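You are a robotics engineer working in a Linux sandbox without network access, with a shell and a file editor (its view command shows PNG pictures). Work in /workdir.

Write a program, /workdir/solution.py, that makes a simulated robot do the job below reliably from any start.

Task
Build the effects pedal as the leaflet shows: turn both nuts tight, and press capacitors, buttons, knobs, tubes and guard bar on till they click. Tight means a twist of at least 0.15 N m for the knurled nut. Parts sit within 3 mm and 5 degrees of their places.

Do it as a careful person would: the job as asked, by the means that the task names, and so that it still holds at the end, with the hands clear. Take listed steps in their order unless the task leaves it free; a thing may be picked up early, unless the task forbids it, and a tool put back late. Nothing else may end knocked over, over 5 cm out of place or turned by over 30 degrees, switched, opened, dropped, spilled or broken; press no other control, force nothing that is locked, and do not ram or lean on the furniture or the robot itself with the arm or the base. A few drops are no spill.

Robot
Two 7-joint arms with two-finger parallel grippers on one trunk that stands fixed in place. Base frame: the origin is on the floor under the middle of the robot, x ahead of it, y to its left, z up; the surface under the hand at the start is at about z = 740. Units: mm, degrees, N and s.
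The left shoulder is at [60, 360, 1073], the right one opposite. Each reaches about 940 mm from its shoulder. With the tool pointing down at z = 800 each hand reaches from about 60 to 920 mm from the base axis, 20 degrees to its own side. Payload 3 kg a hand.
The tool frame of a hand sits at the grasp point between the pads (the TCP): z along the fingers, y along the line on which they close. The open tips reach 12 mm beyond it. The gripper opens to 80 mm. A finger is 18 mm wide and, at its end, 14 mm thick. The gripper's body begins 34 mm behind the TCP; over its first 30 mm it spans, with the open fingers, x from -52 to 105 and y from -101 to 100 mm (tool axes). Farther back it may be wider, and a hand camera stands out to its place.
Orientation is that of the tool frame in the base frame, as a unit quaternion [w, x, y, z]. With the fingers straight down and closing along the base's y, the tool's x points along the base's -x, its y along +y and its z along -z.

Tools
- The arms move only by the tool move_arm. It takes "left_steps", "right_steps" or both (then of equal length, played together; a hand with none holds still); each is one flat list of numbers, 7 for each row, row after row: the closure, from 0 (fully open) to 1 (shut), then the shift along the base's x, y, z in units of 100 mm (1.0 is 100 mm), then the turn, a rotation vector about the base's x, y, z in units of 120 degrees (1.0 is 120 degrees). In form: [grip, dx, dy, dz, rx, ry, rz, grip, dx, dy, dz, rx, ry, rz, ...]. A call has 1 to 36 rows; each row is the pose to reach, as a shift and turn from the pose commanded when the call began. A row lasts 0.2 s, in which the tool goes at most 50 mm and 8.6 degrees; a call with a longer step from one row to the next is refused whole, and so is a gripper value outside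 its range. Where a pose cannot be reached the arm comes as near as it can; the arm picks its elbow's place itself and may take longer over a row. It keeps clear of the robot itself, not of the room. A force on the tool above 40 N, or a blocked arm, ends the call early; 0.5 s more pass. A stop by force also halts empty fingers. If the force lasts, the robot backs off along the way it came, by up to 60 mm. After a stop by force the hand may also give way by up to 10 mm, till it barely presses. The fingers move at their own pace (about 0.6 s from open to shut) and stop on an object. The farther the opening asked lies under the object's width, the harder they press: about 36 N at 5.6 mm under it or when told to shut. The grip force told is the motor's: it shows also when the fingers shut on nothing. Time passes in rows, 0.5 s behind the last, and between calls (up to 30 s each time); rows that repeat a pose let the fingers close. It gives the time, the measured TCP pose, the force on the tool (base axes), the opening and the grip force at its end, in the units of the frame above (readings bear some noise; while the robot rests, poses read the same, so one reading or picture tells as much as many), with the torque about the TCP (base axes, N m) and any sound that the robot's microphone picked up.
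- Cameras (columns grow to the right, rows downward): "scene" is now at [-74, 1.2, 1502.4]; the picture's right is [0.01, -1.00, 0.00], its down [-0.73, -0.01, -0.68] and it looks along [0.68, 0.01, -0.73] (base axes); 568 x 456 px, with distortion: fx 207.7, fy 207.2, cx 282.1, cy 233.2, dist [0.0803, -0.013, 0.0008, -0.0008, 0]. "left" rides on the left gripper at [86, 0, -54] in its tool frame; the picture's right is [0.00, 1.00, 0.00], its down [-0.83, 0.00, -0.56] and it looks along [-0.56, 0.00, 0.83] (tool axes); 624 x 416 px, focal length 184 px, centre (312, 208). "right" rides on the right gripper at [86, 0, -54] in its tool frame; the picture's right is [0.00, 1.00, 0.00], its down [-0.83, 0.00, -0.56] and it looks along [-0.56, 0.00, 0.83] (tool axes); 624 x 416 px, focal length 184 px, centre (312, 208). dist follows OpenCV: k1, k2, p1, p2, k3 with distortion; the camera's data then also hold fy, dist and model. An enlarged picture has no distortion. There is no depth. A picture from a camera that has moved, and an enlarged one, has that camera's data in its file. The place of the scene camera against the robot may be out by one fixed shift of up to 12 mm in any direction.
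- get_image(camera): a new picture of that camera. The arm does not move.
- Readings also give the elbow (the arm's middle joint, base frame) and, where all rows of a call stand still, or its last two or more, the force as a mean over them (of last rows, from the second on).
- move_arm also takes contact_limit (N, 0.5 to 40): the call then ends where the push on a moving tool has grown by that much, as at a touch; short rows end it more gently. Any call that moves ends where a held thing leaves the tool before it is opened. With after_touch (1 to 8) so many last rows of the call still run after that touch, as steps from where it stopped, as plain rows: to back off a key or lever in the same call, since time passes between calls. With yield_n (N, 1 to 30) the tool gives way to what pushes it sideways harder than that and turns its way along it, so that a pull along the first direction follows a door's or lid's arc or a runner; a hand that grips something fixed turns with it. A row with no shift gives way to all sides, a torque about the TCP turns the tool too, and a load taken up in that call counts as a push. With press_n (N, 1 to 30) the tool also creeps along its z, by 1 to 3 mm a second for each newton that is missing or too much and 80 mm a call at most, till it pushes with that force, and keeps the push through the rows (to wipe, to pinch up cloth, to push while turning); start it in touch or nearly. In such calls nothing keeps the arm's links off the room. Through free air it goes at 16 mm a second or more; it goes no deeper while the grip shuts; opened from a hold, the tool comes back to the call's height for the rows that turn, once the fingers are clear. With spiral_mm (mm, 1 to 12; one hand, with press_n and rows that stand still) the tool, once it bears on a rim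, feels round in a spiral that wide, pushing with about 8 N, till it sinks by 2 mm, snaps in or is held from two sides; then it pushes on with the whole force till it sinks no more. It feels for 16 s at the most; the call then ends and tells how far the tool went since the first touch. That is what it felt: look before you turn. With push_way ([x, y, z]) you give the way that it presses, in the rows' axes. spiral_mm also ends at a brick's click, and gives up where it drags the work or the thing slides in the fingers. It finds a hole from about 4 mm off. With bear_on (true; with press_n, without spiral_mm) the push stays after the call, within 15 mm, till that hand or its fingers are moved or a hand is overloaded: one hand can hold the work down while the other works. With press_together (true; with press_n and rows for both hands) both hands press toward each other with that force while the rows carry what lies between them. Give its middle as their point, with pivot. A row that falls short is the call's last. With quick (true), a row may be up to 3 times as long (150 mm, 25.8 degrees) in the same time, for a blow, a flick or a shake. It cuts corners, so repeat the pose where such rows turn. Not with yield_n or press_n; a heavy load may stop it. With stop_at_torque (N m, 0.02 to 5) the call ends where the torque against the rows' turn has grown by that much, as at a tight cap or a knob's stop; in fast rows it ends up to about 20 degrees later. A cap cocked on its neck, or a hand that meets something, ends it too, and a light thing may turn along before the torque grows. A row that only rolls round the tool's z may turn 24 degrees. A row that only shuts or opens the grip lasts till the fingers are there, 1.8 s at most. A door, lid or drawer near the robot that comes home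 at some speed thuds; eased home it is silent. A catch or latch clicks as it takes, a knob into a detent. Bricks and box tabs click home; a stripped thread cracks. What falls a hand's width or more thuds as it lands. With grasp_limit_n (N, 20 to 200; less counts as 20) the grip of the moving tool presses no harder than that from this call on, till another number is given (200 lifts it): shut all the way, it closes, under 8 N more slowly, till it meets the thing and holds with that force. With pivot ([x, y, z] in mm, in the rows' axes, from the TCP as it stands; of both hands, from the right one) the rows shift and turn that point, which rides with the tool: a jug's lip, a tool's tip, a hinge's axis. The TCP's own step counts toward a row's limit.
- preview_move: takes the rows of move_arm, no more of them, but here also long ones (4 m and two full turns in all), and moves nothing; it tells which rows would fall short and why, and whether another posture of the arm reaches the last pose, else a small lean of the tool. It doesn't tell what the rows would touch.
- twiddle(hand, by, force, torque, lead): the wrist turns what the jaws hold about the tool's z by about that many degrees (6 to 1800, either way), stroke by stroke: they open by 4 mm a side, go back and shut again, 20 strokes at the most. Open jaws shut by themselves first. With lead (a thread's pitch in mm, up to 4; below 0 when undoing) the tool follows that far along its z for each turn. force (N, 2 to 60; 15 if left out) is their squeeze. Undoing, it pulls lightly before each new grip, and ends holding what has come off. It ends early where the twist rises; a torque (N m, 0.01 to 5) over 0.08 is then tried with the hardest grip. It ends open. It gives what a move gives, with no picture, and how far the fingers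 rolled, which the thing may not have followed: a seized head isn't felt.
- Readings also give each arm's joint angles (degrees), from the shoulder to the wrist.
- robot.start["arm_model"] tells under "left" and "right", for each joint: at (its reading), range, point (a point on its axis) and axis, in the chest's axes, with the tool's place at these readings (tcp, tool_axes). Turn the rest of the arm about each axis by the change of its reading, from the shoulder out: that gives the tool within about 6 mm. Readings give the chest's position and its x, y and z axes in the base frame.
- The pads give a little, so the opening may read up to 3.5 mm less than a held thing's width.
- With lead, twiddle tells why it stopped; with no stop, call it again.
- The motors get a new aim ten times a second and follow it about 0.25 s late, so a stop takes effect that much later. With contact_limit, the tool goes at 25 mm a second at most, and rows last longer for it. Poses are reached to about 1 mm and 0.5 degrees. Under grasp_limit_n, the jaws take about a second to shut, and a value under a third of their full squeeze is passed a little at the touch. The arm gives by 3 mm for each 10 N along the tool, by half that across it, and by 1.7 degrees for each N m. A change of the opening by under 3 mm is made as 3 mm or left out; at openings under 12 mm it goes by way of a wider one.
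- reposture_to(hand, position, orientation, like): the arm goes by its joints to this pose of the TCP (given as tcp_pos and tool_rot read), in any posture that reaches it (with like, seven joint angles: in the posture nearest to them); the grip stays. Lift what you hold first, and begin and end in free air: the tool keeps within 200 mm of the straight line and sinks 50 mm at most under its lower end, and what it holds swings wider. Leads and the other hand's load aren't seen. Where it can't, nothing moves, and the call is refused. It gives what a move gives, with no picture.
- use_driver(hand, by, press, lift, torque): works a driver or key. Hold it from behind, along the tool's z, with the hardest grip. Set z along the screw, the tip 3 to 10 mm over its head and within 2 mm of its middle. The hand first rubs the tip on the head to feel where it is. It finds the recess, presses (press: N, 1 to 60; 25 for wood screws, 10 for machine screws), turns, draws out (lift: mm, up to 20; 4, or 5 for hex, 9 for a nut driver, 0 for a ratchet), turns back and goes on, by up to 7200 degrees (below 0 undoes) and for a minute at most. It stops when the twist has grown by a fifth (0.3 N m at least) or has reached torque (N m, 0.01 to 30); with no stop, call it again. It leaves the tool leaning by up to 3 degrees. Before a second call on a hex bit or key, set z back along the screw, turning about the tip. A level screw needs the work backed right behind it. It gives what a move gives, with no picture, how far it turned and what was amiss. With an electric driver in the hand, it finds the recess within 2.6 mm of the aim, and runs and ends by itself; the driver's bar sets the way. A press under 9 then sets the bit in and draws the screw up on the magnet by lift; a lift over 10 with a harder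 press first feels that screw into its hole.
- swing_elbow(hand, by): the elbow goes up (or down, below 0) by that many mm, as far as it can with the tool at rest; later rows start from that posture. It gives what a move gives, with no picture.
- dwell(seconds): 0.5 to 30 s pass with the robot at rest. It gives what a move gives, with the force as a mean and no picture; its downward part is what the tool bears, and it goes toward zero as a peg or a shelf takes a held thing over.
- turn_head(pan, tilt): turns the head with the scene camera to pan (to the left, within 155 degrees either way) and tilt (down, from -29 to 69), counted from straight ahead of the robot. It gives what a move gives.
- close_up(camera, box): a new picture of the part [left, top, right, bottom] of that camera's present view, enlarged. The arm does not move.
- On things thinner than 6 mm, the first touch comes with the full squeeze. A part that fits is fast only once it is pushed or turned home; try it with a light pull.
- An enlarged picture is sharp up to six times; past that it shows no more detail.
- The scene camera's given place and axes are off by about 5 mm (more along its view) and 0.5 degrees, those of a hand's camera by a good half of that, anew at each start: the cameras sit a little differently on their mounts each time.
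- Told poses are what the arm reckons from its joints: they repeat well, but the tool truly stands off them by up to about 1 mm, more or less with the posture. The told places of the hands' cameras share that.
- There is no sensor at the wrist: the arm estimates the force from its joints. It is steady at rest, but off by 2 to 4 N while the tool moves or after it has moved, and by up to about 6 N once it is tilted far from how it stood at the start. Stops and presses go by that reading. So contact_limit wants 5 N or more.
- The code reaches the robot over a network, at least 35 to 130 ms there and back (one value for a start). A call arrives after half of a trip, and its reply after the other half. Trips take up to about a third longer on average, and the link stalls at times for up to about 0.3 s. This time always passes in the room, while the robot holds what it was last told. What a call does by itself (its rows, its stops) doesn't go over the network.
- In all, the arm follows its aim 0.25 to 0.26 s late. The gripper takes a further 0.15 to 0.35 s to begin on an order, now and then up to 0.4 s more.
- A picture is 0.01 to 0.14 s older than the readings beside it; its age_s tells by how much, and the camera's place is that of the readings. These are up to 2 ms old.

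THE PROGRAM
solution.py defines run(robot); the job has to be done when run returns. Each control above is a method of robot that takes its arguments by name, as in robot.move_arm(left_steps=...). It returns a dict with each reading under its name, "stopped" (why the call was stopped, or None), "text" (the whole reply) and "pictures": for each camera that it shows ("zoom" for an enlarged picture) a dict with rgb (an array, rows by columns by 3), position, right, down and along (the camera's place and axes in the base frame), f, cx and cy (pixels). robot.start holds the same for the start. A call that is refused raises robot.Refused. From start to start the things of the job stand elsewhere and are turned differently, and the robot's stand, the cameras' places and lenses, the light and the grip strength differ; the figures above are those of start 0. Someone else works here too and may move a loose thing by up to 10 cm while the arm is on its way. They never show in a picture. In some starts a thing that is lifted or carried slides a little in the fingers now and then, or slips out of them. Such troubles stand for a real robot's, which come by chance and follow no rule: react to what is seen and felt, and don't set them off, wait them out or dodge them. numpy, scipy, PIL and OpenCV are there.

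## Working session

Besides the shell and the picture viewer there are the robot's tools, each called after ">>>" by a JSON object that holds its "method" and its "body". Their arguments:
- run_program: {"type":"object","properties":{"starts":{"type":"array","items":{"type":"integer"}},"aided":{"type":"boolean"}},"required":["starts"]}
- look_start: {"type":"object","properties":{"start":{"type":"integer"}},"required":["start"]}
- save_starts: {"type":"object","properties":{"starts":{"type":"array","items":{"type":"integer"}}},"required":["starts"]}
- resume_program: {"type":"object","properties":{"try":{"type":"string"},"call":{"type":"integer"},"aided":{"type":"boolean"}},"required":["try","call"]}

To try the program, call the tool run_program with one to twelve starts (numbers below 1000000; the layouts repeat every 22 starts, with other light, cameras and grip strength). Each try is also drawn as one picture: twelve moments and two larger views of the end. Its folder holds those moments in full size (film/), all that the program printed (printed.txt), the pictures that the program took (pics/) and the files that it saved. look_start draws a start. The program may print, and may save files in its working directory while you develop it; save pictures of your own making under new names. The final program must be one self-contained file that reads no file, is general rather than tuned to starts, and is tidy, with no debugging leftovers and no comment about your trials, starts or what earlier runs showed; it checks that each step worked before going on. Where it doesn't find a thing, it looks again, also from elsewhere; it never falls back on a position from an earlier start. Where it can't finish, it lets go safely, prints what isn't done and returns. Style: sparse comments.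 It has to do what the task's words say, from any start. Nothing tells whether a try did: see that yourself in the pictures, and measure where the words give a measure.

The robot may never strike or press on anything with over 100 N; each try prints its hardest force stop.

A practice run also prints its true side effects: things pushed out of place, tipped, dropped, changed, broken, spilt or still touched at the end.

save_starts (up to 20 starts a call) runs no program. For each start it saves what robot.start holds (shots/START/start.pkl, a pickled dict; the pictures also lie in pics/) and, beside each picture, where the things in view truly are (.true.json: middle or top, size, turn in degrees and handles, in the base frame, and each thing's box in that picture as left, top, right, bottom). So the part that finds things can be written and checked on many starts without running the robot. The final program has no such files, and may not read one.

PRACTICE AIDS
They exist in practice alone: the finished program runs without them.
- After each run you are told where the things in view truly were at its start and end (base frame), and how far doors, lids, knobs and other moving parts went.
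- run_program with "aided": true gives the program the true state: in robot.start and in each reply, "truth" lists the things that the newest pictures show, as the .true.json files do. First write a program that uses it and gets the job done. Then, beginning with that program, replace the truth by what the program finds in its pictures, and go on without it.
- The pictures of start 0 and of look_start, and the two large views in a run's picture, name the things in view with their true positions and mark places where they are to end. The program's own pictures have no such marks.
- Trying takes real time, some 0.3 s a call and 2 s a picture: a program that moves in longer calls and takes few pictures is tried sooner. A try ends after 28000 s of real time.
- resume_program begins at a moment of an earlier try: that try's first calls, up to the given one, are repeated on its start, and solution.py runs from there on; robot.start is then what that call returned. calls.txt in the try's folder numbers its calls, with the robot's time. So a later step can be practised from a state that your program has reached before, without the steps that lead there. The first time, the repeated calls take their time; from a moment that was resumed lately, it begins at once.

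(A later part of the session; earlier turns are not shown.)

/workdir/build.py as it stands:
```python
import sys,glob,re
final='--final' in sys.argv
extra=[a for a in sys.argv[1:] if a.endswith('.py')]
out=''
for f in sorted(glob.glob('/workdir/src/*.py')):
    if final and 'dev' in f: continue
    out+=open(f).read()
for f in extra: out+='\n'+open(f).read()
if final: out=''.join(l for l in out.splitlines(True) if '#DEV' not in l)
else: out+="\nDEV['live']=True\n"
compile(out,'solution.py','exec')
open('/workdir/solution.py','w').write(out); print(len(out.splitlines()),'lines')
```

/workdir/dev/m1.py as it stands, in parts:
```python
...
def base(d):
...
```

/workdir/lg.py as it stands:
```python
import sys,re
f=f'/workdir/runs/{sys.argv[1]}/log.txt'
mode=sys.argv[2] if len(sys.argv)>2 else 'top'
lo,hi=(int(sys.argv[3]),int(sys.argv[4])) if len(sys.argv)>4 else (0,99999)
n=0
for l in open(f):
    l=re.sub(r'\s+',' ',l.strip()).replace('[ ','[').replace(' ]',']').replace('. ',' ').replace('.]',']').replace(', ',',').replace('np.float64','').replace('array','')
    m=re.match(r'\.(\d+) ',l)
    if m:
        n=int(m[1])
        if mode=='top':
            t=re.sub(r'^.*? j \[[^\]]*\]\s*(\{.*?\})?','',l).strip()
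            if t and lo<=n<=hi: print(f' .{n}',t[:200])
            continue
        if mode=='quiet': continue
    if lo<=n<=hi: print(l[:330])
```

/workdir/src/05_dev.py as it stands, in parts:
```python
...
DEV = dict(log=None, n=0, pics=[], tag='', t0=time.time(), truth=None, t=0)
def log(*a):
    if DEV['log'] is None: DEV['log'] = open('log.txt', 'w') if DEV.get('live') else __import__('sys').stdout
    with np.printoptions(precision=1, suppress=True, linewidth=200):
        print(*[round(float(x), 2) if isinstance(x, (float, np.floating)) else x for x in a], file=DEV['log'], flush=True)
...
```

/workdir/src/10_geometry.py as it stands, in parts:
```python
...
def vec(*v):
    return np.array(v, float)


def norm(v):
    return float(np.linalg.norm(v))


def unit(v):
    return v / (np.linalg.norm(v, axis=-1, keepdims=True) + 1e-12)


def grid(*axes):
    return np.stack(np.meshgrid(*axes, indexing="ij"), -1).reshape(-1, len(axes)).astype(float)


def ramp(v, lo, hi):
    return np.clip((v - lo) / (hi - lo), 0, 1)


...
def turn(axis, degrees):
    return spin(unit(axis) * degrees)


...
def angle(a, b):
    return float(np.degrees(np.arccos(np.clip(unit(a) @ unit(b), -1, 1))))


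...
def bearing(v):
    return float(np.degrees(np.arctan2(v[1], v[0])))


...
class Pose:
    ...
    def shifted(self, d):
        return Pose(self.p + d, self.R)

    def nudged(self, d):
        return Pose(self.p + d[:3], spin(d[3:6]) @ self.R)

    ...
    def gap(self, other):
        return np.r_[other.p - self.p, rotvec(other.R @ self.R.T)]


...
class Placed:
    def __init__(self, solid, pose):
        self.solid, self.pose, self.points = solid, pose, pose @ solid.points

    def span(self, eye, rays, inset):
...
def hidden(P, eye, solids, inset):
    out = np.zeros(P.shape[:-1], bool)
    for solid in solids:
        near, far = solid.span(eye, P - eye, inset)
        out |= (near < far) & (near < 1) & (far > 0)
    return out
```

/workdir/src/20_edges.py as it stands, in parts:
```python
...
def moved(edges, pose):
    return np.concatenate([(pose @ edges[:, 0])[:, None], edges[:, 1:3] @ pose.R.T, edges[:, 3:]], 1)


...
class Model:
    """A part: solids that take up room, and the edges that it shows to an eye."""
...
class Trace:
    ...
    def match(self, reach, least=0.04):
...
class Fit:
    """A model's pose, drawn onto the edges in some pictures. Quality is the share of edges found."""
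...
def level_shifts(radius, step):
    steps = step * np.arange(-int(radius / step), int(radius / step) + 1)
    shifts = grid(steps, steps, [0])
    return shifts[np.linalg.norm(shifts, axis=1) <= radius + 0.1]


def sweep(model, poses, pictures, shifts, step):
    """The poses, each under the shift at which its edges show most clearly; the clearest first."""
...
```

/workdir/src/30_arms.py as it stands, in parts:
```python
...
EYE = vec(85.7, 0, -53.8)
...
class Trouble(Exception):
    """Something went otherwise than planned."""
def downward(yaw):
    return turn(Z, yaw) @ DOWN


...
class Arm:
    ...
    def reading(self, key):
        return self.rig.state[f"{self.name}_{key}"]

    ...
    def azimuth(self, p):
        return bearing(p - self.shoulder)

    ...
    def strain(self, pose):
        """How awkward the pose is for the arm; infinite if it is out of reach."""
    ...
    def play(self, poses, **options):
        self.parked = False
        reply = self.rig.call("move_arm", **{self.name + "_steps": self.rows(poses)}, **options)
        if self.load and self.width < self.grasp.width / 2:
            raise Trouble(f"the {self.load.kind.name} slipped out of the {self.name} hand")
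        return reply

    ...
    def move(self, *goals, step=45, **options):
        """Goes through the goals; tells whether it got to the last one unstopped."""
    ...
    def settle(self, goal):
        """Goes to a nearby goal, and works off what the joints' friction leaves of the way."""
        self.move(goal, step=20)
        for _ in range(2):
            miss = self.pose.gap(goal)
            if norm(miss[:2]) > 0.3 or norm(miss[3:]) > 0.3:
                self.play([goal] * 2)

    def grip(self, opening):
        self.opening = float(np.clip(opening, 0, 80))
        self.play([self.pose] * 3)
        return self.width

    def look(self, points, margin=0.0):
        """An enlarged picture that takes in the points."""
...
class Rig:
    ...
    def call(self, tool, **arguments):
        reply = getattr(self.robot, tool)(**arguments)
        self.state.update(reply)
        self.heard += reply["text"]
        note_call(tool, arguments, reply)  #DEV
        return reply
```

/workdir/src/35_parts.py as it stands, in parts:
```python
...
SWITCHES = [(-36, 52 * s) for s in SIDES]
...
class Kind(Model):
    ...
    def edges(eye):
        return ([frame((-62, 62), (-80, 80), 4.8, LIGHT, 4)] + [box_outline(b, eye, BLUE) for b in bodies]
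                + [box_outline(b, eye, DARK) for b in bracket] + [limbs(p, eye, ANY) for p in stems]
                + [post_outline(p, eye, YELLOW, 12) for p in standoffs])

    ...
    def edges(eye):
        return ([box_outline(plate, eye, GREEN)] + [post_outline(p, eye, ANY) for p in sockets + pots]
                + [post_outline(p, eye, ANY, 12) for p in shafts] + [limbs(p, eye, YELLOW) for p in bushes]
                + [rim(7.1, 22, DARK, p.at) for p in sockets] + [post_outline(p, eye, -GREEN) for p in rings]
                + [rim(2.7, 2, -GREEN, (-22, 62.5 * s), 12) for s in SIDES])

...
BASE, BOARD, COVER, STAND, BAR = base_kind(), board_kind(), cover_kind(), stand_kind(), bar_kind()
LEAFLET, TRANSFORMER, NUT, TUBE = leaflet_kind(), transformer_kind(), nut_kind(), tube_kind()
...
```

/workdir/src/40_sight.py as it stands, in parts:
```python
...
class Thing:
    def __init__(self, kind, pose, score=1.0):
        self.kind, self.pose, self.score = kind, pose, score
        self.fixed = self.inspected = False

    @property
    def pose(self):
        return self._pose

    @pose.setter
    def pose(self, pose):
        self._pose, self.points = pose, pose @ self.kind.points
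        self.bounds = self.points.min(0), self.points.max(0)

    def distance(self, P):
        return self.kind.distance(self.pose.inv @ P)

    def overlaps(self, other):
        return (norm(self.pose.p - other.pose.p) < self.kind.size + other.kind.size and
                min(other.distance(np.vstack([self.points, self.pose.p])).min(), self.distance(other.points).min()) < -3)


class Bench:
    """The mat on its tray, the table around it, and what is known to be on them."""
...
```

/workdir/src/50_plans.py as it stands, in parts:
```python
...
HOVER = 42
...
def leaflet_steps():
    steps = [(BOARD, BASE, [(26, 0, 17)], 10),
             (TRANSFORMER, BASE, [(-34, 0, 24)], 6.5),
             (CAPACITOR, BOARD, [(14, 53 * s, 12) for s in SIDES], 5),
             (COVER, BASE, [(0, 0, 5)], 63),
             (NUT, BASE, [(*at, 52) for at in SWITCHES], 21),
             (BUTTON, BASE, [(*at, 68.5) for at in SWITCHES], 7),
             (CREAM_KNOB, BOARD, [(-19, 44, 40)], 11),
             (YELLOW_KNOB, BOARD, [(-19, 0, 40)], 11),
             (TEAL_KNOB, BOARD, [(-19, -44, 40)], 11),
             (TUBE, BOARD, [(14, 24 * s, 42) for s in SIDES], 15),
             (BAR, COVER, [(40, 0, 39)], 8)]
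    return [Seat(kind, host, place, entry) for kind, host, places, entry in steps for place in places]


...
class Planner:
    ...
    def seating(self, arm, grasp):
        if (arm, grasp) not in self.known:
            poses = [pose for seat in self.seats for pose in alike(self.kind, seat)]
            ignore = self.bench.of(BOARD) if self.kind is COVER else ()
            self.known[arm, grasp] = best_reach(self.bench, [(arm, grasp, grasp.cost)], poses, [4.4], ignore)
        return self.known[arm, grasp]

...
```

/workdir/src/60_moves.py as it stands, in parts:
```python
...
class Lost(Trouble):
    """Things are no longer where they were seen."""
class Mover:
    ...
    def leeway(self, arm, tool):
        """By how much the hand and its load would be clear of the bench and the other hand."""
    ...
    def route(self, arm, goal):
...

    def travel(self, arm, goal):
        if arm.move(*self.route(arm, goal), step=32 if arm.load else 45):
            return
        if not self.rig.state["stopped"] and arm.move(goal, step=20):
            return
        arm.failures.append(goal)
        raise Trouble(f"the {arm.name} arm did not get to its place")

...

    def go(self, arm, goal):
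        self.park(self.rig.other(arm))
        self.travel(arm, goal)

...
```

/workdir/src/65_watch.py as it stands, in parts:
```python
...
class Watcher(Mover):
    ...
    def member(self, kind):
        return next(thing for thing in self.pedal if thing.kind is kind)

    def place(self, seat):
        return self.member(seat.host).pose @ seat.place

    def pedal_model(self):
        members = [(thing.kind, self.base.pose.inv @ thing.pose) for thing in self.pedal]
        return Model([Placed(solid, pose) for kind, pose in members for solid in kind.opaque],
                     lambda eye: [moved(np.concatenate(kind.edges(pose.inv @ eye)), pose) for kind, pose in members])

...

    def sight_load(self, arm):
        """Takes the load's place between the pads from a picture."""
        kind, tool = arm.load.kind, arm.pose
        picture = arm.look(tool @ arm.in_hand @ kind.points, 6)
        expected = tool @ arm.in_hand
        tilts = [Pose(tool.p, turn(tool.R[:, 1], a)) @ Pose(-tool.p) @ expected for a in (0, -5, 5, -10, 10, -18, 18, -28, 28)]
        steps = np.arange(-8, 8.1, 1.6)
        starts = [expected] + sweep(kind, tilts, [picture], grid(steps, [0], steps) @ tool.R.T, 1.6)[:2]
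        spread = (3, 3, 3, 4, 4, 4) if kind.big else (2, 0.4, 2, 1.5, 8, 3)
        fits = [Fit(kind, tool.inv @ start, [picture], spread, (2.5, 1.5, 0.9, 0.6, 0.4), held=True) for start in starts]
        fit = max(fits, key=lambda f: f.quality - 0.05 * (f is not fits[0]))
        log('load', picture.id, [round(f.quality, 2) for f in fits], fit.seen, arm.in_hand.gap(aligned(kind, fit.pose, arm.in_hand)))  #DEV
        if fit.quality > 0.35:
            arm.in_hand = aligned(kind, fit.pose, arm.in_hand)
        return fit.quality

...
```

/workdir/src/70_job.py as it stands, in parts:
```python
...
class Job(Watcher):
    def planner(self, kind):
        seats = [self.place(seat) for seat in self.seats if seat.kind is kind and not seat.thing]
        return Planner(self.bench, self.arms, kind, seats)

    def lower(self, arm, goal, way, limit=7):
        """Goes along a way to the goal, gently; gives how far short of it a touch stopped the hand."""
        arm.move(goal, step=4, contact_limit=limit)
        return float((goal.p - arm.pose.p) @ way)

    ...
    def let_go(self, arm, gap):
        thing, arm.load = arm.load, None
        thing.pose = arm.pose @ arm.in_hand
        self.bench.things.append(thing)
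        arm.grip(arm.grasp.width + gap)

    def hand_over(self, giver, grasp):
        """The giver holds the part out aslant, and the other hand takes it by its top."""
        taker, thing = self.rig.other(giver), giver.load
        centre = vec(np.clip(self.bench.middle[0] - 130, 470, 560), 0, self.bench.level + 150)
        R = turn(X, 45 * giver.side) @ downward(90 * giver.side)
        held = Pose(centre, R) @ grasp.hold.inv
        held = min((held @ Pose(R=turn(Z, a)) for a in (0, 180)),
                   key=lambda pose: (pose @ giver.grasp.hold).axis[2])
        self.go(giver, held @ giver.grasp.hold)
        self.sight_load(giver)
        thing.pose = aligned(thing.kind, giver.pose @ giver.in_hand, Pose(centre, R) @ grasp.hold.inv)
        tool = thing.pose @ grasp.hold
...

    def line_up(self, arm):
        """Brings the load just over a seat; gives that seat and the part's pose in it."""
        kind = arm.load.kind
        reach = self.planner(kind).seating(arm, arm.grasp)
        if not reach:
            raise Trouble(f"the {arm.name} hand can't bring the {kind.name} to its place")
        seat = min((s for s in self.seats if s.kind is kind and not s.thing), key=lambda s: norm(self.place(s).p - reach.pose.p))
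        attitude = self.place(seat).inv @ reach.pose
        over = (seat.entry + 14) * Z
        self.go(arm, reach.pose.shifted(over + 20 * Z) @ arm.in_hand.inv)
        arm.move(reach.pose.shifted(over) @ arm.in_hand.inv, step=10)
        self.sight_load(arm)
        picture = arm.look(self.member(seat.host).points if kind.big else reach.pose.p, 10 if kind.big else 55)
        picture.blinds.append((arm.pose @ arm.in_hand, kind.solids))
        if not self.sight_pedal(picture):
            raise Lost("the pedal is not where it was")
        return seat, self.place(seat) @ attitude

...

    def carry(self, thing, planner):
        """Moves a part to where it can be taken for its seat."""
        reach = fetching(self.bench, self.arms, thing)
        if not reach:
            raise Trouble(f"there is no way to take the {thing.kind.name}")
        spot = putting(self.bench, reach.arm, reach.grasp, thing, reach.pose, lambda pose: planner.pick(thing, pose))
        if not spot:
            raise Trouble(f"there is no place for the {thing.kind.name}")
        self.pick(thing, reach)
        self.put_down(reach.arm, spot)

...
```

View /tmp/a.png

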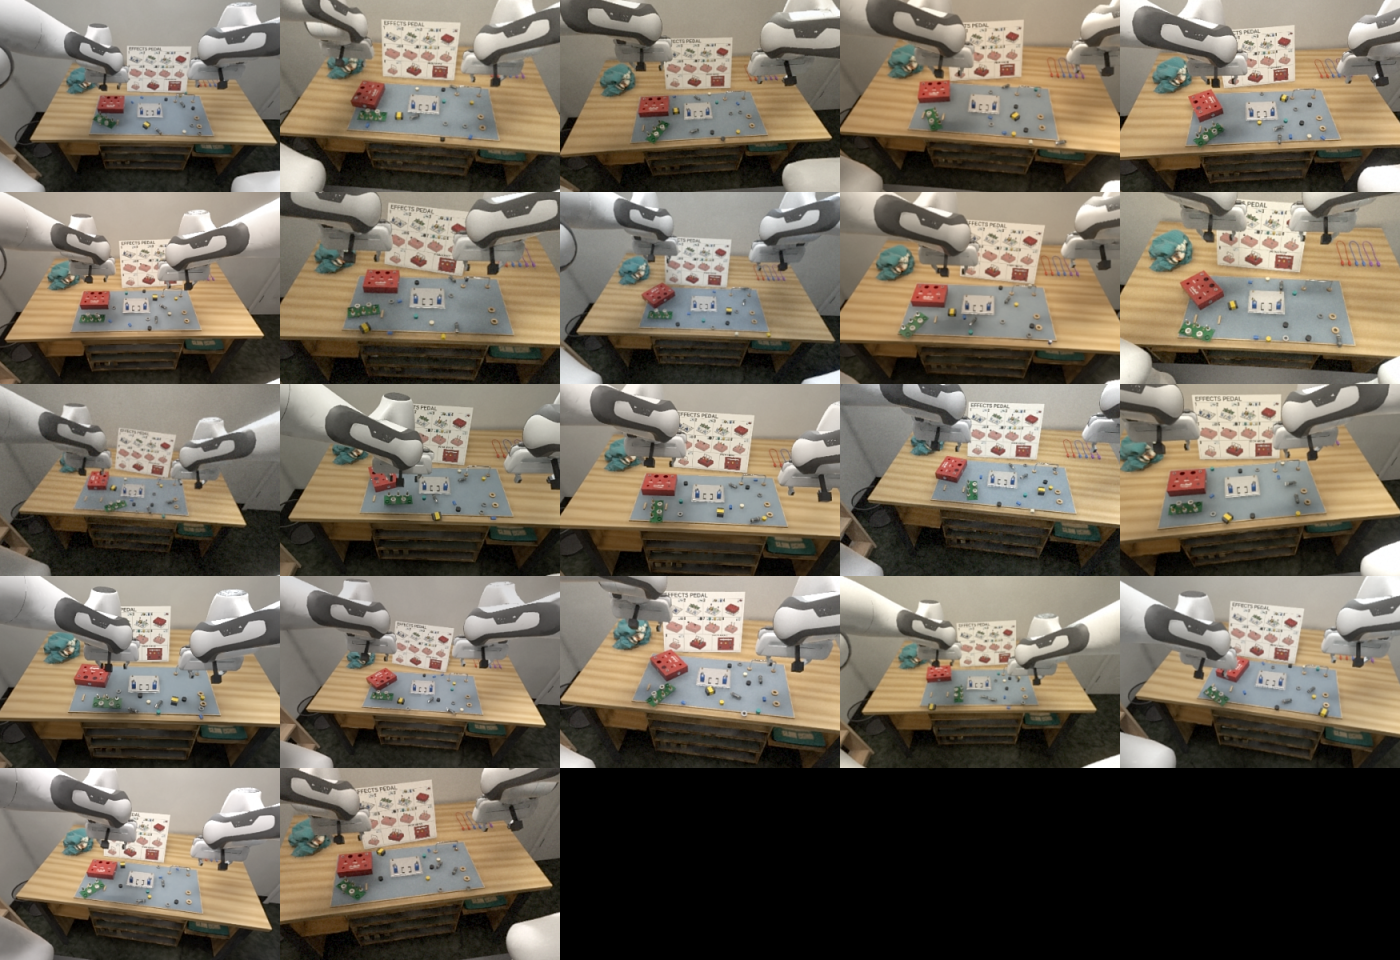

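```bash
cd /workdir; cat > ed.py <<'E'
def sub(f,a,b):
    f='/workdir/src/'+[x for x in __import__('os').listdir('/workdir/src') if x.startswith(f)][0]
    s=open(f).read(); assert s.count(a)==1,(f,a,s.count(a)); open(f,'w').write(s.replace(a,b))
def between(f,a,b,new):
    f='/workdir/src/'+[x for x in __import__('os').listdir('/workdir/src') if x.startswith(f)][0]
    s=open(f).read(); assert s.count(a)==1,(f,a,s.count(a)); i=s.index(a); j=s.index(b,i+len(a)) if b else len(s); open(f,'w').write(s[:i]+new+s[j:])
E
python - <<'E'
from ed import *
sub('30','''    def grip(self, opening):''','''    @property
    def twisted(self):
        return abs(self.reading("joint angles")[2]) > 70

    def untwist(self):
        """Brings the elbow back up over the line from the shoulder to the hand."""
        like = [-self.side * self.azimuth(self.pose.p), 5, 0, 130, 0, 50, 0]
        try:
            self.rig.call("reposture_to", hand=self.name, position=list(self.reading("tcp_pos")),
                          orientation=list(self.reading("tool_rot")), like=like)
        except self.robot.Refused as refusal:
            log('refused', refusal)  #DEV
            self.rig.call("swing_elbow", hand=self.name, by=150)

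    def push(self, force, rows=4, **options):
        return self.play([self.pose] * rows, press_n=force, push_way=[0, 0, -1], **options)

    def grip(self, opening):''')
between('60','    def travel(self','    def go(self','''    def reached(self, arm, goal):
        if arm.move(*self.route(arm, goal), step=32 if arm.load else 45):
            return True
        if "force" in (self.rig.state["stopped"] or ""):
            raise Lost(f"the {arm.name} hand met something on its way")
        return norm(arm.pose.p - goal.p) < 30 and arm.move(goal, step=20)

    def travel(self, arm, goal):
        if self.reached(arm, goal):
            return
        if arm.twisted:
            self.park(arm)
            if self.reached(arm, goal):
                return
        arm.failures.append(goal)
        raise Trouble(f"the {arm.name} arm did not get to its place")

    def park(self, arm):
        if not arm.parked:
            goal = Pose((550, arm.side * 560, self.bench.level + 220), downward(0))
            arm.move(*self.route(arm, goal))
            if arm.twisted and norm(arm.pose.p - goal.p) < 150:
                arm.untwist()
                arm.move(goal)
            arm.parked = norm(arm.pose.p - goal.p) < 50

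''')
between('65','    def pedal_model(self','    def sight_load(','''    def pedal_model(self, shown=None):
        """The whole pedal in the frame of its base; with the edges of just one part, if that is given."""
        members = [(thing, self.base.pose.inv @ thing.pose) for thing in self.pedal]
        return Model([Placed(solid, pose) for thing, pose in members for solid in thing.kind.opaque],
                     lambda eye: [moved(np.concatenate(thing.kind.edges(pose.inv @ eye)), pose)
                                  for thing, pose in members if shown in (None, thing)])

    def move_pedal(self, pose):
        shift = pose @ self.base.pose.inv
        for thing in self.pedal:
            thing.pose = shift @ thing.pose

    def look_at_pedal(self, arm):
        picture = arm.look(np.concatenate([thing.points for thing in self.pedal]), 4)
        if arm.load:
            picture.blinds.append((arm.pose @ arm.in_hand, arm.load.kind.solids))
        return picture

    def sight_pedal(self, pictures, radius=6):
        """Takes the pedal's place from pictures; tells whether they show it."""
        model = self.pedal_model()
        pose = Pose((*self.base.pose.p[:2], self.bench.level), turn(Z, bearing(self.base.pose.R[:, 0])))
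        poses = [pose.nudged(vec(0, 0, 0, 0, 0, yaw)) for yaw in np.arange(-radius, radius + 1, 3)]
        starts = [pose, sweep(model, poses, pictures, level_shifts(radius, 2), 2)[0]]
        fit = max((Fit(model, start, pictures, (4, 4, 0.3, 0.1, 0.1, 3), (3, 2, 1.2, 0.8, 0.6)) for start in starts),
                  key=lambda f: f.quality)
        log('pedal', [p.id for p in pictures], fit.quality, fit.seen, self.base.pose.gap(fit.pose), 'z', fit.pose.p[2] - self.bench.level)  #DEV
        if fit.quality > 0.4:
            self.move_pedal(fit.pose)
        return fit.quality > 0.4

    def sight_member(self, thing, pictures, spread):
        """Where one part of the pedal shows, given the place of the rest."""
        model, relative = self.pedal_model(thing), self.base.pose.inv @ thing.pose
        own = Model([Placed(solid, relative.inv) for solid in model.opaque],
                    lambda eye: [moved(e, relative.inv) for e in model.edges(relative @ eye)])
        fit = Fit(own, thing.pose, pictures, spread, (2.5, 1.5, 0.9, 0.6) if spread[2] > 1 else (1.2, 0.8, 0.6))
        log('member', thing.kind.name, fit.quality, fit.seen, thing.pose.gap(fit.pose))  #DEV
        return fit

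''')
sub('10','''        self.solid, self.pose, self.points = solid, pose, pose @ solid.points
''','''        self.solid, self.pose = solid, pose

    @property
    def points(self):
        return self.pose @ self.solid.points
''')
sub('50','[(26, 0, 17)], 10)','[(26, 0, 18.4)], 9)')
sub('50','[(-34, 0, 24)], 6.5)','[(-34, 0, 23.5)], 7)')
sub('50','[(0, 0, 5)], 63)','[(0, 0, 6.3)], 62)')
sub('50','[(*at, 52) for at in SWITCHES], 21)','[(*at, 52.8) for at in SWITCHES], 20)')
sub('50','[(40, 0, 39)], 8)','[(40, 0, 38)], 8)')
sub('70','''        centre = vec(np.clip(self.bench.middle[0] - 130, 470, 560), 0, self.bench.level + 150)''','''        centre = vec(590, 0, self.bench.level + 150)''')
between('70','    def line_up(self','    def carry(self','''    def peek(self, arm, tool, target):
        """A pose near the tool's from which the camera looks down past the load onto the target."""
        back = -unit(tool.R[:, 0] * vec(1, 1, 0))
        P, options = target + grid((-30, 0, 30), (-30, 0, 30), [0]), []
        for shift, height in grid((0, 30, 60, 90, 120, 150), (30, 60, 90, 130)):
            pose = tool.shifted(shift * back + height * Z)
            eye = pose @ EYE
            load = pose @ arm.in_hand
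            cost = (arm.strain(pose) + angle(eye - target, Z) / 10 + norm(pose.p - tool.p) / 50
                    + 10 * hidden(load.inv @ P, load.inv @ eye, arm.load.kind.solids, -3).mean()
                    + 10 * np.mean((P - eye) @ back < -0.15 * (eye[2] - target[2])))
            options.append((cost + 20 * ramp(self.leeway(arm, pose), 12, 4), pose))
        return min(options, key=lambda option: option[0])[1]

    def line_up(self, arm):
        """Brings the load just over a seat; gives that seat and the part's pose in it."""
        kind = arm.load.kind
        reach = self.planner(kind).seating(arm, arm.grasp)
        if not reach:
            raise Trouble(f"the {arm.name} hand can't bring the {kind.name} to its place")
        seat = min((s for s in self.seats if s.kind is kind and not s.thing), key=lambda s: norm(self.place(s).p - reach.pose.p))
        attitude = self.place(seat).inv @ reach.pose

        def over():
            return (self.place(seat) @ attitude).shifted((seat.entry + 12) * Z) @ arm.in_hand.inv

        self.go(arm, self.peek(arm, over(), self.place(seat).p))
        pictures = [self.look_at_pedal(arm)]
        if not self.sight_pedal(pictures):
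            raise Lost("the pedal is not where it was")
        self.sight_load(arm)
        self.travel(arm, over())
        self.sight_load(arm)
        if kind is not COVER:
            pictures.append(self.look_at_pedal(arm))
            if not self.sight_pedal(pictures, 0):
                raise Lost("the pedal is not where it was")
        host = self.member(seat.host)
        fit = self.sight_member(host, pictures, (0.5, 0.5, 0.05, 0.02, 0.02, 0.3))
        if fit.quality > 0.5:
            host.pose = fit.pose
        return seat, self.place(seat) @ attitude

    def clicked(self):
        return "snap" in self.rig.heard or "click" in self.rig.heard

    def mount(self, arm):
        thing = arm.load
        kind = thing.kind
        seat, pose = self.line_up(arm)
        tool = pose @ arm.in_hand.inv

        def above():
            return arm.pose.p[2] - tool.p[2]

        arm.settle(tool.shifted((seat.entry + 2.5) * Z))
        self.rig.heard = ""
        self.lower(arm, tool.shifted(-3 * Z), -Z)
        log('lower', kind.name, 'above seat', above(), arm.pose.gap(tool), arm.force)  #DEV
        DEV['tag'] = 'touch'; arm.look(pose.p, 25 if not kind.big else 80)  #DEV
        if kind is NUT:
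            for _ in range(5):
                reply = self.rig.call("twiddle", hand=arm.name, by=1800, lead=1.0, torque=0.3)
                log('nut above', (arm.pose.p - tool.p), arm.reading('moment'))  #DEV
                if reply["stopped"]:
                    break
        elif kind not in (BOARD, COVER, TRANSFORMER):
            for force in (10, 20, 30):
                if not self.clicked():
                    arm.push(force)
                    log('pressed', force, 'above seat', (arm.pose.p - tool.p), arm.force)  #DEV
                if force == 10 and above() > seat.entry - 2:
                    arm.push(12, spiral_mm=3)
                    log('spiral', 'above seat', (arm.pose.p - tool.p), arm.force)  #DEV
        self.let_go(arm, 4.4)
        thing.pose, thing.fixed, seat.thing = pose, True, thing
        arm.move(arm.pose.shifted((HOVER + 20) * Z), step=12)
        DEV['tag'] = 'done'  #DEV
        pictures = [self.look_at_pedal(arm)]
        self.sight_pedal(pictures)
        fit = self.sight_member(thing, pictures, (0.5, 0.5, 4, 2, 2, 2))
        if kind.big and fit.quality > 0.5:
            thing.pose = fit.pose

''')
E
python build.py
```

```text
1977 lines
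```

>>> {"method": "run_program", "body": {"starts": [1,5,14]}}

```text
start 1: the program crashed; ended at 1249 s after 577 calls; force stops 0; side effects: none; picture: runs/009_start1/film.png
truly, at the start (base frame, mm): circuit board middle [500.0, 285.0, 778.0], turned -90.0 degrees; transformer middle [507.0, 155.0, 761.0], turned 94.0 degrees; pedal cover middle [632.0, 333.0, 772.0], turned -7.0 degrees; blue capacitor middle [417.0, -181.0, 756.0], turned 68.0 degrees; blue capacitor middle [441.0, 296.0, 756.0], turned 77.0 degrees; knurled nut middle [477.0, -161.0, 754.0], turned 165.0 degrees; knurled nut middle [484.0, -70.0, 754.0], turned -158.0 degrees; foot button middle [398.0, -57.0, 751.0], turned -92.0 degrees; foot button middle [717.0, -59.0, 756.0], turned -133.0 degrees; cream knob middle [707.0, 85.0, 757.0], turned 130.0 degrees; yellow knob middle [627.0, -204.0, 757.0], turned -153.0 degrees; teal knob middle [627.0, -62.0, 757.0], turned -177.0 degrees; amplifier tube middle [511.0, 81.0, 759.0], turned -154.0 degrees; amplifier tube middle [741.0, -114.0, 759.0], turned 153.0 degrees; guard bar middle [690.0, -190.0, 783.0], turned -90.0 degrees; pedal base middle [605.0, 40.0, 783.0], turned -90.0 degrees
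truly, at the end (base frame, mm): circuit board middle [628.0, 41.0, 787.0], turned -88.0 degrees; transformer middle [568.0, 39.0, 772.0], turned -88.0 degrees; pedal cover middle [602.0, 40.0, 778.0], turned -88.0 degrees; blue capacitor middle [640.0, 95.0, 779.0], turned 75.0 degrees; knurled nut middle [567.0, -13.0, 802.0], turned -129.0 degrees; knurled nut middle [564.0, 91.0, 802.0], turned 128.0 degrees; foot button middle [564.0, 91.0, 816.0], turned -89.0 degrees; foot button middle [567.0, -13.0, 816.0], turned -47.0 degrees; cream knob middle [607.0, 85.0, 807.0], turned -52.0 degrees; yellow knob middle [609.0, 41.0, 807.0], turned -75.0 degrees; teal knob middle [627.0, -62.0, 757.0], turned -177.0 degrees; amplifier tube middle [511.0, 81.0, 759.0], turned -154.0 degrees; amplifier tube middle [643.0, 18.0, 811.0], turned -178.0 degrees; guard bar middle [690.0, -190.0, 783.0], turned -90.0 degrees; red plug middle [871.0, -342.0, 746.0], turned 90.0 degrees; red plug middle [871.0, -377.0, 746.0], turned 90.0 degrees
Traceback (most recent call last):
  File "solution.py", line 1973, in run
    job.work()
    ~~~~~~~~^^
  File "solution.py", line 1956, in work
    self.fit_one(seat.kind)
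    ~~~~~~~~~~~~^^^^^^^^^^^
  File "solution.py", line 1936, in fit_one
    self.inspect(thing)
    ~~~~~~~~~~~~^^^^^^^
  File "solution.py", line 1716, in inspect
    if abs(marks) < 0.5 or norm(thing.pose.gap(at_rest(kind, thing.pose, bench))[3:]) > 3 and not kind.big:
                                               ~~~~~~~^^^^^^^^^^^^^^^^^^^^^^^^^
  File "solution.py", line 1018, in at_rest
    up, height = max(ups, key=lambda rest: pose.R[2] @ rest[0])
                 ~~~^^^^^^^^^^^^^^^^^^^^^^^^^^^^^^^^^^^^^^^^^^^
ValueError: max() iterable argument is empty

start 5: the program ran to its end; ended at 281 s after 180 calls; force stops 0; side effects: fuzz cover is still touched; picture: runs/009_start5/film.png
truly, at the start (base frame, mm): circuit board middle [600.0, 235.0, 778.0], turned -90.0 degrees; transformer middle [767.0, -130.0, 761.0], turned -2.0 degrees; pedal cover middle [740.0, 235.0, 772.0], turned -90.0 degrees; blue capacitor middle [550.0, 26.0, 756.0], turned -59.0 degrees; blue capacitor middle [579.0, 135.0, 756.0], turned -45.0 degrees; knurled nut middle [686.0, 123.0, 754.0], turned -165.0 degrees; knurled nut middle [592.0, -75.0, 754.0], turned -61.0 degrees; foot button middle [835.0, -65.0, 756.0], turned -71.0 degrees; foot button middle [525.0, -80.0, 756.0], turned -178.0 degrees; cream knob middle [625.0, -202.0, 757.0], turned 141.0 degrees; yellow knob middle [755.0, -262.0, 757.0], turned -70.0 degrees; teal knob middle [816.0, 52.0, 757.0], turned -85.0 degrees; amplifier tube middle [581.0, -121.0, 759.0], turned -93.0 degrees; amplifier tube middle [683.0, -174.0, 759.0], turned -43.0 degrees; guard bar middle [790.0, -240.0, 783.0], turned -90.0 degrees; pedal base middle [705.0, -10.0, 783.0], turned -90.0 degrees
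truly, at the end (base frame, mm): circuit board middle [732.0, -9.0, 787.0], turned -90.0 degrees; transformer middle [671.0, -9.0, 772.0], turned -90.0 degrees; pedal cover middle [705.0, -11.0, 882.0], turned -89.0 degrees; blue capacitor middle [745.0, 44.0, 779.0], turned -126.0 degrees; blue capacitor middle [746.0, -62.0, 779.0], turned 110.0 degrees; knurled nut middle [686.0, 123.0, 754.0], turned -165.0 degrees; knurled nut middle [592.0, -75.0, 754.0], turned -61.0 degrees; foot button middle [835.0, -65.0, 756.0], turned -71.0 degrees; foot button middle [525.0, -80.0, 756.0], turned -178.0 degrees; cream knob middle [625.0, -202.0, 757.0], turned 141.0 degrees; yellow knob middle [755.0, -262.0, 757.0], turned -70.0 degrees; teal knob middle [816.0, 52.0, 757.0], turned -85.0 degrees; amplifier tube middle [582.0, -121.0, 759.0], turned -93.0 degrees; amplifier tube middle [683.0, -174.0, 759.0], turned -43.0 degrees; guard bar middle [790.0, -240.0, 783.0], turned -90.0 degrees; pedal base middle [705.0, -9.0, 783.0], turned -90.0 degrees
Not done: the pedal is not where it was

start 14: the program ran to its end; ended at 462 s after 252 calls; force stops 0; side effects: fuzz cover is still touched; picture: runs/009_start14/film.png
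truly, at the start (base frame, mm): circuit board middle [500.0, 235.0, 778.0], turned -90.0 degrees; transformer middle [426.0, 60.0, 761.0], turned 135.0 degrees; pedal cover middle [640.0, 235.0, 772.0], turned -90.0 degrees; blue capacitor middle [557.0, 128.0, 756.0], turned 40.0 degrees; blue capacitor middle [639.0, -190.0, 756.0], turned 91.0 degrees; knurled nut middle [457.0, 120.0, 754.0], turned -40.0 degrees; knurled nut middle [704.0, -94.0, 754.0], turned 100.0 degrees; foot button middle [428.0, -43.0, 756.0], turned 3.0 degrees; foot button middle [703.0, -8.0, 756.0], turned -161.0 degrees; cream knob middle [731.0, -226.0, 757.0], turned 178.0 degrees; yellow knob middle [416.0, -233.0, 757.0], turned -129.0 degrees; teal knob middle [732.0, 129.0, 757.0], turned -60.0 degrees; amplifier tube middle [591.0, -241.0, 759.0], turned 3.0 degrees; amplifier tube middle [498.0, -247.0, 759.0], turned 88.0 degrees; guard bar middle [690.0, -240.0, 783.0], turned -90.0 degrees; pedal base middle [605.0, -10.0, 783.0], turned -90.0 degrees
truly, at the end (base frame, mm): circuit board middle [633.0, -8.0, 787.0], turned -89.0 degrees; transformer middle [573.0, -8.0, 772.0], turned -89.0 degrees; pedal cover middle [637.0, -8.0, 881.0], turned -89.0 degrees; blue capacitor middle [649.0, -63.0, 781.0], turned -97.0 degrees; blue capacitor middle [639.0, -190.0, 756.0], turned 91.0 degrees; knurled nut middle [457.0, 120.0, 754.0], turned -40.0 degrees; knurled nut middle [704.0, -94.0, 754.0], turned 100.0 degrees; foot button middle [428.0, -43.0, 756.0], turned 3.0 degrees; foot button middle [703.0, -8.0, 756.0], turned -161.0 degrees; cream knob middle [731.0, -226.0, 757.0], turned 178.0 degrees; yellow knob middle [416.0, -233.0, 757.0], turned -129.0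 degrees; teal knob middle [732.0, 129.0, 757.0], turned -60.0 degrees; amplifier tube middle [591.0, -241.0, 759.0], turned 3.0 degrees; amplifier tube middle [498.0, -247.0, 759.0], turned 88.0 degrees; guard bar middle [690.0, -240.0, 783.0], turned -90.0 degrees; pedal base middle [606.0, -8.0, 783.0], turned -89.0 degrees
Not done: the pedal is not where it was
```

```bash
cd /workdir; python - <<'E'
s=open('lg.py').read()
s=s.replace("if t and lo<=n<=hi: print(f' .{n}',t[:200])","t=re.sub(r'stopped in row \\d+ \\(\\w+ hand\\): the force on the tool changed.*','',t); t=re.sub(r'; the commanded pose.*','',t)\n            if t and lo<=n<=hi: print(f' .{n}',t[:160])")
s=s.replace("    if lo<=n<=hi: print(l[:330])","    if lo<=n<=hi and not (len(sys.argv)>5 and re.match(sys.argv[5],l)): print(l[:(330 if mode=='all' else 150)])")
open('lg.py','w').write(s)
E
python lg.py 009_start1 top 0 999 'see|marks|stock|find|pads|level|pick|handover' | sed -n '1,200p' | awk 'NR<=0 || 1' | cut -c1-130 | grep -v '^load' 
```

```text
PLAN circuit board [500.1 284.9 758.4] ('left',(0.9),80)
pedal [18] 0.98 0.34 [0.1 0.2 0 -0 -0 -0.2] z 0.05
pedal [18,21] 0.97 1.24 [0 -0.3 -0.1 0 -0.1 0] z -0.05
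member base 0.97 1.24 [0 0 -0 0 -0 -0]
lower circuit board above seat 0.15 [-0.3 -0.1 -0.2 -0 -0 0.3] [-0.3 0.6 2.6]
pedal [23] 0.8 1.0 [-0.3 0.2 0 -0 0.1 -0] z -0.01
member circuit board 0.85 1.0 [0 0.1 -0 -0 0.4 -0.3]
PLAN transformer [507.2 154.8 761.1] ('left',(3.9),40)
pedal [26] 0.87 0.78 [0.3 -0.7 -0.2 0 -0 0.1] z -0.23
pedal [26,29] 0.81 1.5 [0.2 0.3 -0.1 -0 0 -0] z -0.32
member base 0.84 1.27 [0 -0 -0 0 0 -0]
lower transformer above seat 0.18 [-0.3 -0.3 -0.2 -0.3 0.1 0.4] [0.3 -0.5 1.3]
pedal [31] 0.79 0.97 [0.5 -0.6 0.3 -0 -0 0.1] z 0.02
member transformer 0.75 1.0 [0.1 -0 -0.2 -0.5 0.1 -0.4]
PLAN capacitor [417.3 -180 756.1] ('right',(0.8),24)
pedal [37] 0.88 0.41 [0.3 1.5 0 0 -0 -0] z 0.03
pedal [37,40] 0.82 1.21 [-0.2 -0.2 0 -0 -0 0.1] z 0.03
member circuit board 0.84 1.35 [0.1 0 -0 -0 -0 0.1]
lower capacitor above seat 4.52 [-0.3 0.3 -4.5 -0.3 -0.1 0.1] [0.3 -1.1 0.9]
pressed 10 above seat [0.7 -0.6 0.8] [0.4 -1.4 8.7]
 .124 heard: snap
pressed 20 above seat [0.5 -0.8 -0.7] [-6.2 1.9 18.6]
pedal [42] 0.76 0.9 [-0.5 -0.2 -0.2 0 0 0.1] z -0.16
member capacitor 0.56 1.0 [0 0 -0.1 0 -0.1 -0]
PLAN capacitor [441.8 295.4 756.3] ('left',(4.1),24)
pedal [48] 0.78 0.66 [-0.5 0.5 -0.1 0 0 0.2] z -0.26
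pedal [48,51] 0.77 1.49 [0 0.1 0.2 -0 -0 -0.1] z -0.01
member circuit board 0.77 1.63 [-0 -0.1 0 -0 -0 0.2]
lower capacitor above seat 4.86 [0.4 0.1 -4.9 0 -0 0.1] [0 1.2 -0.8]
pressed 10 above seat [0.8 0.7 1.3] [-1.3 0.5 9.8]
 .167 heard: snap
pressed 20 above seat [0.7 0.5 0.3] [-5.8 -4.9 18.9]
pedal [53] 0.72 0.89 [0.1 -0.1 -0.2 0.1 0.1 0.1] z -0.24
member capacitor 0.43 1.0 [0.1 -0.1 -0.1 0 0 -0]
PLAN cover [631.9 333.4 750.2] ('left',(1.1),34)
pedal [56] 0.71 0.9 [0.9 -1.2 0.2 -0.1 -0 -0.3] z -0.02
member base 0.94 0.88 [-0.3 -0.3 -0 -0 0 -0.3]
lower cover above seat 0.39 [-0.3 0.2 -0.4 -0 -0.1 0] [0.6 -0.5 -0.5]
pedal [60] 0.76 0.81 [0.2 -0.3 0.1 0.1 0.1 -0] z 0.11
member cover 0.81 0.86 [-0.2 -0 0 -0.1 0.1 0]
PLAN nut [475.9 -159.9 754.5] ('right',(2.0),34)
pedal [63] 0.79 0.84 [-1.5 -0.1 -0.2 0 -0.1 0.3] z -0.13
pedal [63,66] 0.78 1.74 [-0.1 0.2 0.1 0 -0 -0] z -0.05
member base 0.85 1.63 [0.1 0 -0 -0 0 0]
lower nut above seat 6.61 [0.7 -0.2 -6.6 0 0.1 0.2] [0.5 1.1 -0.8]
 .220 fingers rolled: 1150.0 strokes: 7
nut above [-0.7 -0.8 6.3] [-0.06,-0.05,-0.07]
 .221 fingers rolled: 900.0 strokes: 6
nut above [-0.8 -1.1 5] [-0.23,-0.03,0.04]
 .222 fingers rolled: 142.0 strokes: 4 stopped: the twist at the wrist rose to the torque asked for
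nut above [-0.5 -1.3 5.1] [-0.31,0.13,-0.13]
pedal [68] 0.7 0.97 [1.4 -0.5 0.1 -0 -0.1 0] z 0.03
member nut 0.86 1.0 [-0.1 0.1 -0.5 0 -0.9 -0]
PLAN nut [482.8 -69.2 754.5] ('left',(2.0),34)
TROUBLE the nut is not where it was seen
PLAN nut [485.4 -9.6 754.4] ('left',(2.1),34)
pedal [81] 0.78 0.4 [-0.8 -1.7 -0 0 0.1 -0.4] z 0.02
pedal [81,84] 0.69 1.25 [0.3 0.5 0 0 -0 0.1] z 0.04
member base 0.66 1.75 [-0 0 -0 0 -0 -0]
lower nut above seat 6.76 [0.5 -0.5 -6.8 0.4 0.3 0.1] [0.1 -0.6 2.6]
 .266 fingers rolled: 940.0 strokes: 6
nut above [-2.4 0.1 4.6] [0.16,0.18,0.08]
 .267 fingers rolled: 900.0 strokes: 6
nut above [-4.3 0.6 2.7] [0.23,0.0,-0.01]
 .268 fingers rolled: 324.0 strokes: 4 stopped: the twist at the wrist rose to the torque asked for
nut above [-5.6 0.5 2.8] [0.2,0.17,0.06]
pedal [86] 0.65 1.0 [-3.1 1.4 0.3 -0.1 0 2.1] z 0.31
member nut 0.86 1.0 [-0.1 0.6 0.7 -0.7 0.7 -0]
PLAN button [717.1 -59.1 756.8] ('right',(0.2),33.0)
pedal [89] 0.71 0.8 [-1.6 0 -0.3 0 -0 0.1] z 0.06
pedal [89,92] 0.69 1.76 [0.1 0.2 -0.1 -0 0 0.2] z -0.03
member base 0.67 2.0 [0.1 0.3 -0 -0 0 -0]
lower button above seat 7.1 [0.2 -0.6 -7.1 0.4 0.2 0] [0.2 1.1 1.4]
pressed 10 above seat [0.3 1 6.9] [-1.3 0 8.6]
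 .297 the right tool went since the first touch: [-2.2,-0.2,-7.8] heard: snap stopped in row 4 (right hand): it sank and bears aga
spiral above seat [-1.5 1 -0.9] [1.2 1.2 0.2]
pedal [94] 0.69 1.0 [0 0.1 -0.2 0 0 0] z -0.23
member button 0.88 1.0 [0 0 -0.2 -0.2 -0 0]
PLAN button [397.2 -56.6 752.3] None
PLAN button [489.4 -0.3 760.6] ('right',(1.7),33.0)
pedal [104] 0.64 0.92 [1.8 0.4 0.4 0 -0.1 -0.3] z 0.2
pedal [104,107] 0.66 1.48 [-0.2 -0.2 0.3 0.1 -0 0.2] z 0.54
member base 0.59 1.39 [-0 0.1 -0 -0 -0 0.1]
lower button above seat 0.06 [-0 -0.2 -0.1 -0.1 -0.4 0.3] [0.2 -0.5 2.1]
pressed 10 above seat [0.1 0.3 -0.1] [-1.7 0.2 8.7]
 .367 heard: snap
pressed 20 above seat [-0.3 0.4 -1.2] [-5.6 2.1 18.7]
pedal [109] 0.63 0.82 [-0.1 0 -0.2 -0 0 -0.2] z 0.35
member button 0.68 1.0 [-0.2 -0.1 -1.6 0 -0.2 0]
PLAN cream knob [706.8 85 758.2] ('left',(0.7),29.0)
pedal [112] 0.59 0.9 [0.2 -0.2 -0.5 -0.1 0 -0.2] z -0.13
pedal [112,115] 0.62 1.61 [0 -0.1 0.3 -0.1 0 0.2] z 0.19
member circuit board 0.65 1.99 [0.5 0.3 -0 -0 0 -0.1]
lower cream knob above seat 10.26 [-0.3 -1 -10.3 -0 0.2 -0.1] [-0.1 -0.4 2.6]
pressed 10 above seat [0.4 0.1 10.3] [-0.5 0.6 9.3]
 .396 the left tool went since the first touch: [-3.2,0.4,-10.5] heard: snap stopped in row 4 (left hand): it sank and bears again
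spiral above seat [-2.9 0.3 -0.5] [-0.3 -0.3 3.5]
pedal [117] 0.59 1.0 [-0 -0.1 -0.2 0.1 -0 0.1] z 0.01
member cream knob 0.98 1.0 [-0.3 -0.2 1.7 -0.1 0.7 0]
PLAN yellow knob [626.8 -202.9 757.9] ('right',(0.4),29.0)
pedal [120] 0.7 0.77 [-1.3 1.1 -0.1 0 -0 0.3] z -0.11
pedal [120,123] 0.69 1.49 [0.1 -0.1 -0 0 -0 -0.1] z -0.13
member circuit board 0.5 1.61 [-0.2 -0.1 0 0 -0 -0]
lower yellow knob above seat 0.78 [0.1 -0.2 -0.8 -0 0.1 0.1] [-1.5 0.7 1.8]
 .425 heard: snap
pressed 10 above seat [-0.6 0.4 -0.3] [-5.2 -1.9 9.4]
pedal [125] 0.71 0.97 [-0.2 0.1 0 -0 -0 0] z -0.08
member yellow knob 0.97 1.0 [-0.6 0.1 -0.6 0.1 -0.2 -0]
PLAN teal knob [626.2 -61 757.9] ('left',(1.0),29.0)
TROUBLE the teal knob is not where it was seen
PLAN teal knob [626.1 -61 757.8] ('left',(1.2),29.0)
TROUBLE the teal knob is not where it was seen
PLAN teal knob [626.2 -60.7 757.8] ('left',(1.2),29.0)
TROUBLE the teal knob is not where it was seen
PLAN teal knob [626.2 -61.2 757.8] ('left',(1.0),29.0)
TROUBLE the teal knob is not where it was seen
PLAN teal knob [626.6 -60.8 757.8] ('left',(1.2),29.0)
TROUBLE the teal knob is not where it was seen
PLAN tube [739.1 -114.5 759.6] None
PLAN tube [535.1 -135.1 759.5] ('right',(0.2),30.6)
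pedal [184] 0.6 0.59 [1.5 -0.3 0 0 0 -0.4] z -0.07
pedal [184,187] 0.6 1.49 [-0.2 0 -0 -0 -0.1 -0.1] z -0.11
member circuit board 0.4 1.67 [-0.2 0.2 -0 -0 -0 -0.1]
lower tube above seat 6.78 [-0.7 0.5 -6.8 -0.1 0.2 -0.1] [1.4 0.6 1.1]
pressed 10 above seat [-0.2 -1.1 1.4] [-2.6 2.1 10.9]
 .569 heard: snap
pressed 20 above seat [-0.4 -0.7 0.3] [-6.3 3.4 19]
pedal [189] 0.57 0.99 [-0.4 -0.1 0 0 -0 -0.3] z -0.08
member tube 0.61 1.0 [-0.3 -0.1 0 0.2 -0.7 -0]
PLAN tube [511.5 79.9 759.8] None
TROUBLE there is no way to take the tube
PLAN tube [511.5 79.9 759.8] None
TROUBLE there is no way to take the tube
PLAN tube [511.5 79.9 759.8] None
TROUBLE there is no way to take the tube
PLAN tube [511.5 79.9 759.8] None
TROUBLE there is no way to take the tube
PLAN tube [511.5 79.9 759.8] None
TROUBLE there is no way to take the tube
```

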